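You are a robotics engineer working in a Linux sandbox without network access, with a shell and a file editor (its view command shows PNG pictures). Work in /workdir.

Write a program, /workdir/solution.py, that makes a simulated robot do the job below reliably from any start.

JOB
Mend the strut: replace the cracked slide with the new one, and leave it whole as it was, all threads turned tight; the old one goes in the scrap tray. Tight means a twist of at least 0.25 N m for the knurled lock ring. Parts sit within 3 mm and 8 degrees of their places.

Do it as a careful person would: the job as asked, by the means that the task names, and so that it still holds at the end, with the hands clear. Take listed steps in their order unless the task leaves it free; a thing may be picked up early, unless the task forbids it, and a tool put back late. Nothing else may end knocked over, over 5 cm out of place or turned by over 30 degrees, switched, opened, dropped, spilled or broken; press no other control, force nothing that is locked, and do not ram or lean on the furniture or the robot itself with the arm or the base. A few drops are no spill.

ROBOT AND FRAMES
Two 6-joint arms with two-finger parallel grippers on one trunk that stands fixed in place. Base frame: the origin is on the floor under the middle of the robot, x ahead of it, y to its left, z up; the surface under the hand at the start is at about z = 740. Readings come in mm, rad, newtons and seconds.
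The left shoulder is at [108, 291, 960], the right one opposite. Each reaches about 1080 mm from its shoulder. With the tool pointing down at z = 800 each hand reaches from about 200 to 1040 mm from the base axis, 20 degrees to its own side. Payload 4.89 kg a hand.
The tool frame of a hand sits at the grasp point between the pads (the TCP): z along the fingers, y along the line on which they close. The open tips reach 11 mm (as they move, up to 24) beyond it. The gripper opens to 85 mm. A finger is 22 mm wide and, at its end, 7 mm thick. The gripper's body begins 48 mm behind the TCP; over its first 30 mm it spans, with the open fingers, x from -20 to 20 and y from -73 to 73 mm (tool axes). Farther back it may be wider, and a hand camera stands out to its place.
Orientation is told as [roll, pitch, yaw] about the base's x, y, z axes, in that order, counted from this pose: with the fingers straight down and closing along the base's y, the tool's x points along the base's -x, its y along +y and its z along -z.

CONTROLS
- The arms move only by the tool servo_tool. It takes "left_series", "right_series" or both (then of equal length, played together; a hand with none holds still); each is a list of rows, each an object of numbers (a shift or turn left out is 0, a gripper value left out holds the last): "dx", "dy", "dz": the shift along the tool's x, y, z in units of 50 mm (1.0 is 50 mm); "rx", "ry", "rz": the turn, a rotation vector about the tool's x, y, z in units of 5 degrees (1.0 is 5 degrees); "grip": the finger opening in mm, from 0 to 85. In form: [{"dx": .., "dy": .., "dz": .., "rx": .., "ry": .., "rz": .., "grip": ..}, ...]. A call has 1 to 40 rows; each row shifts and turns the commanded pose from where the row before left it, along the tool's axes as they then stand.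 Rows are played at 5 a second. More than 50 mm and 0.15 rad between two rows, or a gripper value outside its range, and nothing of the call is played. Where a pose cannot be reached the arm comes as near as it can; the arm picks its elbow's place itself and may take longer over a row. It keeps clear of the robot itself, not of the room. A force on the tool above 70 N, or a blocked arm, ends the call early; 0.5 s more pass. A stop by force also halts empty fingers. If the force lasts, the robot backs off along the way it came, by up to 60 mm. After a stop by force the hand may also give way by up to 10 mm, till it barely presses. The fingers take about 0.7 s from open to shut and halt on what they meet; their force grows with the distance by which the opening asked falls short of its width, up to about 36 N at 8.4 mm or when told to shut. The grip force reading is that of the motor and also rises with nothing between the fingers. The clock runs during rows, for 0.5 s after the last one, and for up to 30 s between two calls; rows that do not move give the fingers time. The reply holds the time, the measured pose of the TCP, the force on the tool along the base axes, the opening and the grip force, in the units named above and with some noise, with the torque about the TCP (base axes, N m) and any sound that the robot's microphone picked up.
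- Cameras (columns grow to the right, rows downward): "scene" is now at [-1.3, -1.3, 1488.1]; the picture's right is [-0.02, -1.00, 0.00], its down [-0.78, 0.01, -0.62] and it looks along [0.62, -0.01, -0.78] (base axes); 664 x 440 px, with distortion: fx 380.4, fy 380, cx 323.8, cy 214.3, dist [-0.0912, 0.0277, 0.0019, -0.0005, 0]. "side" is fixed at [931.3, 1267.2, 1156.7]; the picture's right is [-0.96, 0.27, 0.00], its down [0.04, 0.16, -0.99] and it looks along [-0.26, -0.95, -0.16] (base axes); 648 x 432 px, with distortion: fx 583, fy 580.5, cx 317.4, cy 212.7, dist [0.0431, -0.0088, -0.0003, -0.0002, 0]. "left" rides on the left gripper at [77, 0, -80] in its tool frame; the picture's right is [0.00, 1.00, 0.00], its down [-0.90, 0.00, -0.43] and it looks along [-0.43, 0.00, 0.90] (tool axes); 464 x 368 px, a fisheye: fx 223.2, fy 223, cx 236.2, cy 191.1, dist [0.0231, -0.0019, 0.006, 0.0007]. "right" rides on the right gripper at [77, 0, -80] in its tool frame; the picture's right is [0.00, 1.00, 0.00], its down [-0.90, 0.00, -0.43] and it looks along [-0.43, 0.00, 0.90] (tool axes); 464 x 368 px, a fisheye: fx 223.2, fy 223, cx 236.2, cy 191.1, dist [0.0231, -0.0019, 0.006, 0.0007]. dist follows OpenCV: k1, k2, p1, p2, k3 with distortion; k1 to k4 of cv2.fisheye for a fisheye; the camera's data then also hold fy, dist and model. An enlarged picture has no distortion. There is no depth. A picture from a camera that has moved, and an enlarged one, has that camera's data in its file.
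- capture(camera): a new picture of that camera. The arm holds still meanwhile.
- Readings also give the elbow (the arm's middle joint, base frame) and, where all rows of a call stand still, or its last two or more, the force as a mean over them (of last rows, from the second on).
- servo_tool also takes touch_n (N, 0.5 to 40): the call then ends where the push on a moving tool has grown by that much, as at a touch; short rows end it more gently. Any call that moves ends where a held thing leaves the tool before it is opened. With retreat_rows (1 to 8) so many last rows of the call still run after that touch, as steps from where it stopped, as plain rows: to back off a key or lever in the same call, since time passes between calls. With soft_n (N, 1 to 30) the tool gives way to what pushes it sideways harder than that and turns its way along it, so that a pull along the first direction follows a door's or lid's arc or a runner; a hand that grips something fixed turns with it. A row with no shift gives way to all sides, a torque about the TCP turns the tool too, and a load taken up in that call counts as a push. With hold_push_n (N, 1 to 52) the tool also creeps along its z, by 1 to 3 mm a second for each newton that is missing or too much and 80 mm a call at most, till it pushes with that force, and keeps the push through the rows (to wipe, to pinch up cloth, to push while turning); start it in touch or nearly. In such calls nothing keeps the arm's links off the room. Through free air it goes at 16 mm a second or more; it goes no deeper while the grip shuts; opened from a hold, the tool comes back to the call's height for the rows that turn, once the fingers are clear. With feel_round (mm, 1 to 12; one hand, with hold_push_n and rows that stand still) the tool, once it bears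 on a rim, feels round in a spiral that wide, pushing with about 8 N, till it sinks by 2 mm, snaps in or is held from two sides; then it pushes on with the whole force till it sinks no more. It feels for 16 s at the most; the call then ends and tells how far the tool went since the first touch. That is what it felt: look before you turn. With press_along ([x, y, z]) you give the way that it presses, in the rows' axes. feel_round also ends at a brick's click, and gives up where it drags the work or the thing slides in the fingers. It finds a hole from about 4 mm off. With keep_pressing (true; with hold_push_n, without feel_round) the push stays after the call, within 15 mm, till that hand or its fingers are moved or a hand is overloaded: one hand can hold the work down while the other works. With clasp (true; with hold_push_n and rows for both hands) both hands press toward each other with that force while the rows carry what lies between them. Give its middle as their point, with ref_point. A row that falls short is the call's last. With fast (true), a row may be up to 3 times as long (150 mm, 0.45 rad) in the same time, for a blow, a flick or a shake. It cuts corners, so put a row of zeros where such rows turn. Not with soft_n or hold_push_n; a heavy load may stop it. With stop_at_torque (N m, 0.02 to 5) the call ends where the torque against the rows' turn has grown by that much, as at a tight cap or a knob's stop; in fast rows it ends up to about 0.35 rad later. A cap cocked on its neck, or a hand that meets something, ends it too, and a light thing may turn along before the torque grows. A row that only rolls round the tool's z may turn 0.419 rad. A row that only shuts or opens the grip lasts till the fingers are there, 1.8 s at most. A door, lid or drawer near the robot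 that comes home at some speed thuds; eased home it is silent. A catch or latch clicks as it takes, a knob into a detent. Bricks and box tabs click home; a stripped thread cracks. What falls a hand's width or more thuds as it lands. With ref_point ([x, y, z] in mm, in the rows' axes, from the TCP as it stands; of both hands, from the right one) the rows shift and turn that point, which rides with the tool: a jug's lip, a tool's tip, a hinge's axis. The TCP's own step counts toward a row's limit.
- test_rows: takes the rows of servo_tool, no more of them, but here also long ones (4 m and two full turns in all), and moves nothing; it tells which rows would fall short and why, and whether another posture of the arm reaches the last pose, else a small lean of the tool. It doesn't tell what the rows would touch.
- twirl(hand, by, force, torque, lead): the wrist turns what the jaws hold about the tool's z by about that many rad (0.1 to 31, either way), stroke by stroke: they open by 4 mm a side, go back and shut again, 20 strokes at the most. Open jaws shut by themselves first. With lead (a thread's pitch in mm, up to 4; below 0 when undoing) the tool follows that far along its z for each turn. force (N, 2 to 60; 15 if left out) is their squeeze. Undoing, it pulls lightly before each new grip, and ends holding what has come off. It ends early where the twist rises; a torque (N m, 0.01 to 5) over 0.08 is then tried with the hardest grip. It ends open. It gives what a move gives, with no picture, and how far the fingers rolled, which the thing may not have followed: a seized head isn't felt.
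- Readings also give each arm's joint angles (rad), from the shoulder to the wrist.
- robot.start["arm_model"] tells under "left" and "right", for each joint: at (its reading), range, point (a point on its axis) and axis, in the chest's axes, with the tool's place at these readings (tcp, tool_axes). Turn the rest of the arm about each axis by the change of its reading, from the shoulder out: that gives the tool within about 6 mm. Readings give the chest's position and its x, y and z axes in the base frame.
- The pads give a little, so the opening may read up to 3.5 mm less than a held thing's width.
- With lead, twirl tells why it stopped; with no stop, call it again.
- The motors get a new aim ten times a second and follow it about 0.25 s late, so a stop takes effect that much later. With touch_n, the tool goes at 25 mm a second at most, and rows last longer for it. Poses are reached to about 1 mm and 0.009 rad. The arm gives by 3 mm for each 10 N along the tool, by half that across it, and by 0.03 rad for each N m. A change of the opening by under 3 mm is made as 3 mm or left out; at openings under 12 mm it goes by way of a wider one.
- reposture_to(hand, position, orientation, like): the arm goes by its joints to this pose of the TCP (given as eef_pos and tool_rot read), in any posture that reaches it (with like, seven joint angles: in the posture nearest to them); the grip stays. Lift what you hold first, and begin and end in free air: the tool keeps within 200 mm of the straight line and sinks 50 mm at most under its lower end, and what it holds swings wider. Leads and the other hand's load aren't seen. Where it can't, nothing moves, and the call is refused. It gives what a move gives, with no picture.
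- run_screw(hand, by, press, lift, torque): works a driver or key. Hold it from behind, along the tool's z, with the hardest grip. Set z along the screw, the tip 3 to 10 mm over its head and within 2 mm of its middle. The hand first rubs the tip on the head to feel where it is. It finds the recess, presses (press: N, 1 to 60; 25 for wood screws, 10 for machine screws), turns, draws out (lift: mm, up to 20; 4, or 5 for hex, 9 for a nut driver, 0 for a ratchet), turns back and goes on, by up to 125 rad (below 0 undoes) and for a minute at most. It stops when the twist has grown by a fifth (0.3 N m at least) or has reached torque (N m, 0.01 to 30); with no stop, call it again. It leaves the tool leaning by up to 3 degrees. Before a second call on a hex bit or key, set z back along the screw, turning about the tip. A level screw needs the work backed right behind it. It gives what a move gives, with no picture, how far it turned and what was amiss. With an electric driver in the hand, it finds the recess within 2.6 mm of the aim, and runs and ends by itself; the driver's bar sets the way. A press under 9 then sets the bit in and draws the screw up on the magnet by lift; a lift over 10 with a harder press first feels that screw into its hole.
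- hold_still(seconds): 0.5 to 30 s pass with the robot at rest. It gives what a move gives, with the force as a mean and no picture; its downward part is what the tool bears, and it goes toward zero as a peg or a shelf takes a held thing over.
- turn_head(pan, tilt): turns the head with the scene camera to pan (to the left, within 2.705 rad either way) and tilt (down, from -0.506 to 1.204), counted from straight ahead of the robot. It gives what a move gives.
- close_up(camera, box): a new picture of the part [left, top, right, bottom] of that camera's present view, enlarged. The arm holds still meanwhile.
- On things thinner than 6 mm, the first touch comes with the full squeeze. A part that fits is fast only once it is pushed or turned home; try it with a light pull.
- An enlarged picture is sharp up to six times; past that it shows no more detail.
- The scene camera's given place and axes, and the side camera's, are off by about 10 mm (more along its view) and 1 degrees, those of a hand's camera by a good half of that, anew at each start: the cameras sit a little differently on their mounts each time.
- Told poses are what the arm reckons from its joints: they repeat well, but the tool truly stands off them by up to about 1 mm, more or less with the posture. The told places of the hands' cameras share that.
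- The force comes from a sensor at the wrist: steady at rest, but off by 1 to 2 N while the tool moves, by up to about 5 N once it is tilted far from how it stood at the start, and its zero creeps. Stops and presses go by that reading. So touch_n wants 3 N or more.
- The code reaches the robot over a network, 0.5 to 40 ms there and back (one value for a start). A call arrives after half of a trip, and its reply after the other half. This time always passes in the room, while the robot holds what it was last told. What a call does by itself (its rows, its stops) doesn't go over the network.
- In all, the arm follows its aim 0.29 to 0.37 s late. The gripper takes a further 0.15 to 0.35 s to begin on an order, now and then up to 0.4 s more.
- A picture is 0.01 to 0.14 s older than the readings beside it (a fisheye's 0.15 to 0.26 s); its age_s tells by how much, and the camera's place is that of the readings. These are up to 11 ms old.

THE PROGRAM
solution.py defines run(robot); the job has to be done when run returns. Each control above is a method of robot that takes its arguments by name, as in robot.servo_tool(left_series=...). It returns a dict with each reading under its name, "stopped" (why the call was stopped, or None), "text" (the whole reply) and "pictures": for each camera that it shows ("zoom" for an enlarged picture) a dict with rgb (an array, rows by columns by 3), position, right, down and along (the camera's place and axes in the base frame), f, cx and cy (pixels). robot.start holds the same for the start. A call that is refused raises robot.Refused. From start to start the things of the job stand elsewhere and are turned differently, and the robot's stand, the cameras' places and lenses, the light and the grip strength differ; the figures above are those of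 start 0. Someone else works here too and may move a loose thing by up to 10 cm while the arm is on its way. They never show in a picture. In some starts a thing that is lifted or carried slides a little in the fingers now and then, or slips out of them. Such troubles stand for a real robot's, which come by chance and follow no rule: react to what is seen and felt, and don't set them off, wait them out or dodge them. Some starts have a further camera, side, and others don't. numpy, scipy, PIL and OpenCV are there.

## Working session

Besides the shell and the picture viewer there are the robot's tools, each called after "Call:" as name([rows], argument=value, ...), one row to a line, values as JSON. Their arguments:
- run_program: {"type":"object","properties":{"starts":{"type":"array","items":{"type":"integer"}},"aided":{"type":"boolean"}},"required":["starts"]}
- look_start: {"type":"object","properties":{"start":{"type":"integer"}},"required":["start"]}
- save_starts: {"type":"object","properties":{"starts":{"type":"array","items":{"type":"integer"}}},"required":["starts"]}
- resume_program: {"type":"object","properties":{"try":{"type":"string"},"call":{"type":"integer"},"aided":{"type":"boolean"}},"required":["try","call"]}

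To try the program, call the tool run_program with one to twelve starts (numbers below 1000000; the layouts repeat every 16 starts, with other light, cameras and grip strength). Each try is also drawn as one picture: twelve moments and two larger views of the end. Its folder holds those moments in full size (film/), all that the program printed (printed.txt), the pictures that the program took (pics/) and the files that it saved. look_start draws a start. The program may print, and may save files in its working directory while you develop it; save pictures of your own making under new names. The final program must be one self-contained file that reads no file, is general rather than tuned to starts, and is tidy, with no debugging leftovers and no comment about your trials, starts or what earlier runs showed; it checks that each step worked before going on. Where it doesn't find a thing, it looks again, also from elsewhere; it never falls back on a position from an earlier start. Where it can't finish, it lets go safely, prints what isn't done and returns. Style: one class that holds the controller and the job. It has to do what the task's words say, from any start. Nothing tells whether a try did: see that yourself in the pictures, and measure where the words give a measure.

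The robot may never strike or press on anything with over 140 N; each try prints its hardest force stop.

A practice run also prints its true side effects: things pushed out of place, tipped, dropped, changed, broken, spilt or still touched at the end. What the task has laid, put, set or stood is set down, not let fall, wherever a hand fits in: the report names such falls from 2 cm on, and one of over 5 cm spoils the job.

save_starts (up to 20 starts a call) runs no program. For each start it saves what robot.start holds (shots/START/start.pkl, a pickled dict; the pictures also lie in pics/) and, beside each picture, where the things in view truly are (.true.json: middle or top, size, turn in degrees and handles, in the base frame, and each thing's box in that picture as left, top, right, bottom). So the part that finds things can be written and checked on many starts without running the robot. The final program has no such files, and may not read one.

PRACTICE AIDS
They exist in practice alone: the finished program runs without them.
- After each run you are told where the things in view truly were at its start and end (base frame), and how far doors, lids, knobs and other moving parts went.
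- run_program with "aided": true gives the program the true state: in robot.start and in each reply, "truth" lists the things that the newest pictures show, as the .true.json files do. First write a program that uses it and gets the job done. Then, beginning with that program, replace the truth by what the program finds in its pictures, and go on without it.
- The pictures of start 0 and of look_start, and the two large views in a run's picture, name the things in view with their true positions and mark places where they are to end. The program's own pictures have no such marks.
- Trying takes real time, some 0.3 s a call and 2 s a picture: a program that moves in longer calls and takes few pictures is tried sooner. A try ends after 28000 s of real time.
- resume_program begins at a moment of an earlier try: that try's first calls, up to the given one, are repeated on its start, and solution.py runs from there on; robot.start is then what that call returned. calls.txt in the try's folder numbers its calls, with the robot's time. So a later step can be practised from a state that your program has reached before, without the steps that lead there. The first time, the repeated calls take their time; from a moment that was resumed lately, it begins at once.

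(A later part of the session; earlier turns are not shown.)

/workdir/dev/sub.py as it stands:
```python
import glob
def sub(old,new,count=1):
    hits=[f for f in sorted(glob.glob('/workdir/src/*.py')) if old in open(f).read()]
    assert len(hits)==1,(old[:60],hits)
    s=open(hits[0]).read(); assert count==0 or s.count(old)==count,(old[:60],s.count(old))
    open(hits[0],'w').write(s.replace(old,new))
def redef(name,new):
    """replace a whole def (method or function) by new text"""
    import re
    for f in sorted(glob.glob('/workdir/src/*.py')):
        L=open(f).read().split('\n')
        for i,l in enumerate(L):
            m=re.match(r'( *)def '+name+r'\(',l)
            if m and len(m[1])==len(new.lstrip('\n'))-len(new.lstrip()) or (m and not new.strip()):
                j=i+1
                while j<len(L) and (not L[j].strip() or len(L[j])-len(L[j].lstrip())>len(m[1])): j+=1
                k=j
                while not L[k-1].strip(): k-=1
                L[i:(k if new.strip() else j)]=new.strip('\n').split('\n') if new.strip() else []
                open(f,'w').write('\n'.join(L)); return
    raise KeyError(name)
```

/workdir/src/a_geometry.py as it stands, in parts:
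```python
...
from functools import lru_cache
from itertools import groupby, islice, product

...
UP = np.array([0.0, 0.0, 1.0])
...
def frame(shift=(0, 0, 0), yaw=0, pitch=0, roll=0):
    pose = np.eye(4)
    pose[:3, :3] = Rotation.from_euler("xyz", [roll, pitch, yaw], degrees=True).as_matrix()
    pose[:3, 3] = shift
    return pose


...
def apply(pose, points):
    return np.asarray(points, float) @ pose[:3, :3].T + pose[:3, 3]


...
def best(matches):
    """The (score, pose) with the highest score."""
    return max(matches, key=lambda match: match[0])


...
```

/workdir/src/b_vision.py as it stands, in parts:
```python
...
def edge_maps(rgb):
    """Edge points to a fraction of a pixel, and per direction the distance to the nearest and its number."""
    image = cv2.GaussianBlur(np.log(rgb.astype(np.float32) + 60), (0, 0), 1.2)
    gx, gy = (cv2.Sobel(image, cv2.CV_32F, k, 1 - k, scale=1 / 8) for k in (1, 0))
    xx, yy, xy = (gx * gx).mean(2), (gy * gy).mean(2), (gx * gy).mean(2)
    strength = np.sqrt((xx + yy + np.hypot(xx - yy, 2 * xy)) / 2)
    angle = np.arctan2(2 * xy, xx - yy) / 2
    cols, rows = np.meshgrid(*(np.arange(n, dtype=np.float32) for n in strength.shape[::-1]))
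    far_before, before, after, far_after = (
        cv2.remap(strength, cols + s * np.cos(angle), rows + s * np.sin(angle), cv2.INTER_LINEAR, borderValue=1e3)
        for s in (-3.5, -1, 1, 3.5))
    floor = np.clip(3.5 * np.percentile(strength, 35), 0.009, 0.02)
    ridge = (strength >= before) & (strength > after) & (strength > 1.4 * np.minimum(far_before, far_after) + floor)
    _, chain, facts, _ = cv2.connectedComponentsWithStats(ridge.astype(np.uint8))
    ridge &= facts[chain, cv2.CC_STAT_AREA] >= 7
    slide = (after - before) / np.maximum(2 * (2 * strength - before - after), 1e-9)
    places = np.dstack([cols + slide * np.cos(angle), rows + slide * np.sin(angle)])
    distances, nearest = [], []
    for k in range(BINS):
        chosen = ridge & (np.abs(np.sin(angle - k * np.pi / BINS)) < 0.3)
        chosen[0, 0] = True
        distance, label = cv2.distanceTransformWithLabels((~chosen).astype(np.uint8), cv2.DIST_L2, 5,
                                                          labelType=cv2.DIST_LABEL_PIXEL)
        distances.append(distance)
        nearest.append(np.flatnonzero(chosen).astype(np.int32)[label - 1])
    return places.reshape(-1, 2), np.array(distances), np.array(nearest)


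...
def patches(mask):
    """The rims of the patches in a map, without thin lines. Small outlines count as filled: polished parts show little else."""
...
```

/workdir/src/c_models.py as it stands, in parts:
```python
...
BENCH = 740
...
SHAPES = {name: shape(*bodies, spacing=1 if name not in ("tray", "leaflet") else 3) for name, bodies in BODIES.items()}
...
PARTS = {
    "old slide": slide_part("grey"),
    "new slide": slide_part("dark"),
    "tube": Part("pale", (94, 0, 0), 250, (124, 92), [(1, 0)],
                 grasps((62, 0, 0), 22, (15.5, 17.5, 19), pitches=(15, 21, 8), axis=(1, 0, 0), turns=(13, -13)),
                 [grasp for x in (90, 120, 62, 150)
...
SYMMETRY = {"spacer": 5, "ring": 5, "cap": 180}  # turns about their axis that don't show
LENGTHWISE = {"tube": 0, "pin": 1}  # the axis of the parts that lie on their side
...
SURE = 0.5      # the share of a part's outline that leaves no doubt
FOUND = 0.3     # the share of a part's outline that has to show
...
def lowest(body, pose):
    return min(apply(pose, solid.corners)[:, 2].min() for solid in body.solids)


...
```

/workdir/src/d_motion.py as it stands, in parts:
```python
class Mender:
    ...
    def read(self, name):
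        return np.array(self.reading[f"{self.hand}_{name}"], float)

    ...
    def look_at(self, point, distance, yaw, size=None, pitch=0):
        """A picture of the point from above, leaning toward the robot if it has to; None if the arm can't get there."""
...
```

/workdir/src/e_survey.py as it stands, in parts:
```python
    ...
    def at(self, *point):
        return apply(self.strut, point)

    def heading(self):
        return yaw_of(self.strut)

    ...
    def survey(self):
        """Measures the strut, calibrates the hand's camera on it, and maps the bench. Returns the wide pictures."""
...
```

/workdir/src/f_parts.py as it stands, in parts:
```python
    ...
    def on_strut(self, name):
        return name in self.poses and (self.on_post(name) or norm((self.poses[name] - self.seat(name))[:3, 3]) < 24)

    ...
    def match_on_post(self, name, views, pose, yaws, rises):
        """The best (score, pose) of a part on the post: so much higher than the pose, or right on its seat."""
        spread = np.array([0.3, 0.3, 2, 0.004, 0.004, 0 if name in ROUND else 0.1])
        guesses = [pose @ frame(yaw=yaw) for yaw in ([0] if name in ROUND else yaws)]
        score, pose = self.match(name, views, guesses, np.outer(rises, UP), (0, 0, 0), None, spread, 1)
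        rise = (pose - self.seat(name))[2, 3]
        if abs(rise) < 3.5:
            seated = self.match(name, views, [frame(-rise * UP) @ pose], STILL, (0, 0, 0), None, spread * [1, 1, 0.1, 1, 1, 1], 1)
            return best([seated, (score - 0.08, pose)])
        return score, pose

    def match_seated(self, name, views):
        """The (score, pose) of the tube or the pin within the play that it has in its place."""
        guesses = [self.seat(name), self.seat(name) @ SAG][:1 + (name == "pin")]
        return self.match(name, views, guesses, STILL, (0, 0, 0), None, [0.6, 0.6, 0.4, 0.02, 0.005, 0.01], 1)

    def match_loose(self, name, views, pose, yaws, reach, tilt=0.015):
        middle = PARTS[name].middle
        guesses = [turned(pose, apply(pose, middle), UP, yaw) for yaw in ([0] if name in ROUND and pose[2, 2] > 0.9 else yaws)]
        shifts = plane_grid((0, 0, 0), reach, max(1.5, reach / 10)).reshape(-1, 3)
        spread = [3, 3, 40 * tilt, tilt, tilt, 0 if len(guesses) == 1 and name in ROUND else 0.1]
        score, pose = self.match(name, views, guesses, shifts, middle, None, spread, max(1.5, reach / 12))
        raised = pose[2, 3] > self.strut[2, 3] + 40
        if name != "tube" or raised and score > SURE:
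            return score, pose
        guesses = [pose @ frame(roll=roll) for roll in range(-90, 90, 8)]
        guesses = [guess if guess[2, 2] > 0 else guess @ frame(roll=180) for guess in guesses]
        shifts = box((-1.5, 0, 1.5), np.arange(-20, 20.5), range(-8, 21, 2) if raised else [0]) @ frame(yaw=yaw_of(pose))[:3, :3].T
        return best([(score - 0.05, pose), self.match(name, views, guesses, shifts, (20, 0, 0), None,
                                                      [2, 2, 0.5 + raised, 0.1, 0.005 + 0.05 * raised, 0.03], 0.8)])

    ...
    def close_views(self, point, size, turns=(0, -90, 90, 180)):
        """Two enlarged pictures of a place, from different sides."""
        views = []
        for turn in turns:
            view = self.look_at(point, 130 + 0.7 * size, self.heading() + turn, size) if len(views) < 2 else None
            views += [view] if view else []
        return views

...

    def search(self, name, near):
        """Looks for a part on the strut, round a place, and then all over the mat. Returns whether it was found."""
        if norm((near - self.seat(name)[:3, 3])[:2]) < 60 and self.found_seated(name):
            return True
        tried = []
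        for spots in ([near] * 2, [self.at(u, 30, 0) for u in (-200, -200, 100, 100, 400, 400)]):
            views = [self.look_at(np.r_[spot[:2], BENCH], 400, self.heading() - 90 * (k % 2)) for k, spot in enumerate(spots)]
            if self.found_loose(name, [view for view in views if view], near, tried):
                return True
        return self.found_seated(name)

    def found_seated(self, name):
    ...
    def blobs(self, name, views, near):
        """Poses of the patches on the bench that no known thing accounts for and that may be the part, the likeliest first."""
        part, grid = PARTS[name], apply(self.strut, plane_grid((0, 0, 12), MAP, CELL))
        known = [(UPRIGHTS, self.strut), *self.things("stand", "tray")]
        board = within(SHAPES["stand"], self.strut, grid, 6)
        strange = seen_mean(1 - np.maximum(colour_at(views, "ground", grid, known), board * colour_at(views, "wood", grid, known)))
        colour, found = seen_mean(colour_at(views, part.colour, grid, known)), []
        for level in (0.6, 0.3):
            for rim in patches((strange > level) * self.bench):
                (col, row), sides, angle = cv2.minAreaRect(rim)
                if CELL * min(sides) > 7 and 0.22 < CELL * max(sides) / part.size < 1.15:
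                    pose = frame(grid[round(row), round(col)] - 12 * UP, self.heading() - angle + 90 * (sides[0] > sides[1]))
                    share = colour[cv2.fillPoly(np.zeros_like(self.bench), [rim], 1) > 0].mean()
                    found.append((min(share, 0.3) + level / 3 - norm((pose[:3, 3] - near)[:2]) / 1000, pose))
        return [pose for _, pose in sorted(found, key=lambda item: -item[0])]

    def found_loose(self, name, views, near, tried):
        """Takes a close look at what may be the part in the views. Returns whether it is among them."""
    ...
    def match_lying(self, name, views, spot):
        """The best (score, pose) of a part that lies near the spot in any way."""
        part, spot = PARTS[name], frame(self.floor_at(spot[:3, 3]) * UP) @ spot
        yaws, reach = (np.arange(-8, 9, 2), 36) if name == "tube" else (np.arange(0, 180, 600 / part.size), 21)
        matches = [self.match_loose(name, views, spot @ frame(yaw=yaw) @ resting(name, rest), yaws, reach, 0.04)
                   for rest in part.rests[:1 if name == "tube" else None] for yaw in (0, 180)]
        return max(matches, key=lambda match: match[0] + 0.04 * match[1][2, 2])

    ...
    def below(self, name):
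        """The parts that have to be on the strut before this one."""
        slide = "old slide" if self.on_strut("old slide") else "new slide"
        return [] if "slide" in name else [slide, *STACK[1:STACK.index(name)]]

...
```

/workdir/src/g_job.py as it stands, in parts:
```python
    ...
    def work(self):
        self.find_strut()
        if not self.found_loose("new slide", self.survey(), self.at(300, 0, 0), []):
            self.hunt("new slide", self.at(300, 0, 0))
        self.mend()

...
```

```bash
cd /workdir; python3 - <<'E'
exec(open('dev/sub.py').read())
sub('''        for level in (0.6, 0.3):
            for rim in patches((strange > level) * self.bench):
''','''        for doubt, mask in enumerate([strange > 0.6, strange > 0.3, colour > 0.5]):
            for rim in patches(mask * self.bench):
''')
sub("min(share, 0.3) + level / 3 - norm","min(share, 0.3) - doubt / 10 - norm")
redef('search','''
    def search(self, name, near):
        """Yields (score, pose) of what may be the part: round a place, on the strut, and all over the mat."""
        tried = []
        if norm((near - self.seat(name)[:3, 3])[:2]) < 60:
            yield from self.search_seat(name)
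        for spots in ([near] * 2, [self.at(u, 30, 0) for u in (-200, -200, 100, 100, 400, 400)]):
            views = [self.look_at(np.r_[spot[:2], BENCH], 400, self.heading() - 90 * (k % 2)) for k, spot in enumerate(spots)]
            yield from self.search_mat(name, [view for view in views if view], near, tried)
        yield from self.search_seat(name)
''')
redef('hunt','''
    def hunt(self, name, near, views=()):
        """Finds a part, first in the views. One that looks the same when turned is taken to have turned the least."""
        before, match = self.poses.pop(name, self.seat(name)), (FOUND + 0.05, None)
        for other in chain(self.search_mat(name, views, near, []), self.search(name, near)):
            match = best([match, other])
            if match[0] > SURE:
                break
        if match[1] is None:
            raise RuntimeError(f"the {name} can't be found")
        alike = [match[1] @ frame(yaw=yaw) for yaw in range(0, 360, SYMMETRY.get(name, 360))]
        self.poses[name] = max(alike, key=lambda pose: pose[:3, 0] @ before[:3, 0])
''')
redef('found_seated','''
    def search_seat(self, name):
        """Yields the best (score, pose) of the part in or over its place on the strut, if it can be there."""
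        seat, part = self.seat(name), PARTS[name]
        if all(self.on_strut(other) for other in self.below(name)):
            views = self.close_views(apply(seat, part.middle) + 10 * UP, part.size + 40)
            if name in LENGTHWISE:
                score, pose = best(self.match_loose(name, views, frame(rise * UP) @ seat, [0], 20, 0.05) for rise in (0, 8, 16))
                yield best([self.match_seated(name, views), (score - 0.06, pose)])
            else:
                yield self.match_on_post(name, views, seat, range(0, 360, 6), np.arange(-2, 30))
''')
redef('found_loose','''
    def search_mat(self, name, views, near, tried):
        """Takes a close look at up to four untried patches in the views, and yields the (score, pose) of the part at each."""
        spots = self.blobs(name, views, near) if views else []
        for spot in islice((spot for spot in spots if all(norm(spot[:3, 3] - other) > 20 for other in tried)), 4):
            tried.append(spot[:3, 3])
            yield self.match_lying(name, self.close_views(spot[:3, 3] + 15 * UP, PARTS[name].size + 50), spot)
''')
sub('''        if not self.found_loose("new slide", self.survey(), self.at(300, 0, 0), []):
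            self.hunt("new slide", self.at(300, 0, 0))
''','''        views = self.survey()
        self.hunt("new slide", self.at(300, 0, 0), views)
''')
sub("from itertools import groupby","from itertools import chain, groupby")
sub("_, chain, facts, _ = cv2","_, piece, facts, _ = cv2"); sub("facts[chain, cv2","facts[piece, cv2")
sub('''            return best([seated, (score - 0.08, pose)])
        return score, pose
''','''            return best([seated, (score - 0.08, pose)])
        return score * (rise > 0), pose
''')
sub('''        raised = pose[2, 3] > self.strut[2, 3] + 40
''','''        score *= 0.5 if lowest(SHAPES[name], pose) < self.strut[2, 3] - 3.5 else 1
        raised = pose[2, 3] > self.strut[2, 3] + 40
''')
E
python3 dev/t29.py; grep -n "SURE" src/*
```

```text
old slide 14 {0: 11, 1: 2, 2: 1} blobs 7.5 dist 10.2
new slide 21 {0: 21} blobs 6.8 dist 5.7
tube 8 {0: 8} blobs 5.9 dist 4.5
pin 7 {0: 7} blobs 4.0 dist 7.7
spacer 13 {0: 11, 1: 1, 2: 1} blobs 6.4 dist 2.6
collar 23 {0: 20, 1: 1, 4: 1, 9: 1} blobs 6.0 dist 1.9
ring 29 {0: 29} blobs 4.5 dist 2.7
cap 29 {0: 29} blobs 7.8 dist 2.5
('collar', 9, 4, '039_start4', [29, 30], [111.0, 152.0], 73)
('collar', 4, 9, '048_start50', [48, 49], [55.0, 123.0], 1)
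src/c_models.py:128:SURE = 0.5      # the share of a part's outline that leaves no doubt
src/f_parts.py:55:        if name != "tube" or raised and score > SURE:
src/f_parts.py:96:            if match[0] > SURE:
```

```bash
cd /workdir && wc -l src/* && cat mk.sh && ls runs | tail -30
```

```text
  122 src/a_geometry.py
  247 src/b_vision.py
  259 src/c_models.py
  239 src/d_motion.py
  103 src/e_survey.py
  445 src/f_parts.py
  364 src/g_job.py
   10 src/h_run.py
 1789 total
#!/bin/bash
# ./mk.sh [dev files]: builds solution.py from src/ plus dev files
cat src/*.py "$@" > solution.py
039_start8
040_start13
041_start4
042_start4
043_start17
043_start36
043_start37
043_start38
043_start39
043_start40
043_start41
043_start42
043_start43
043_start44
043_start45
043_start46
044_start40
045_start40
046_start17
047_start17
048_start47
048_start48
048_start49
048_start50
048_start51
048_start52
048_start53
048_start54
048_start55
048_start56
```

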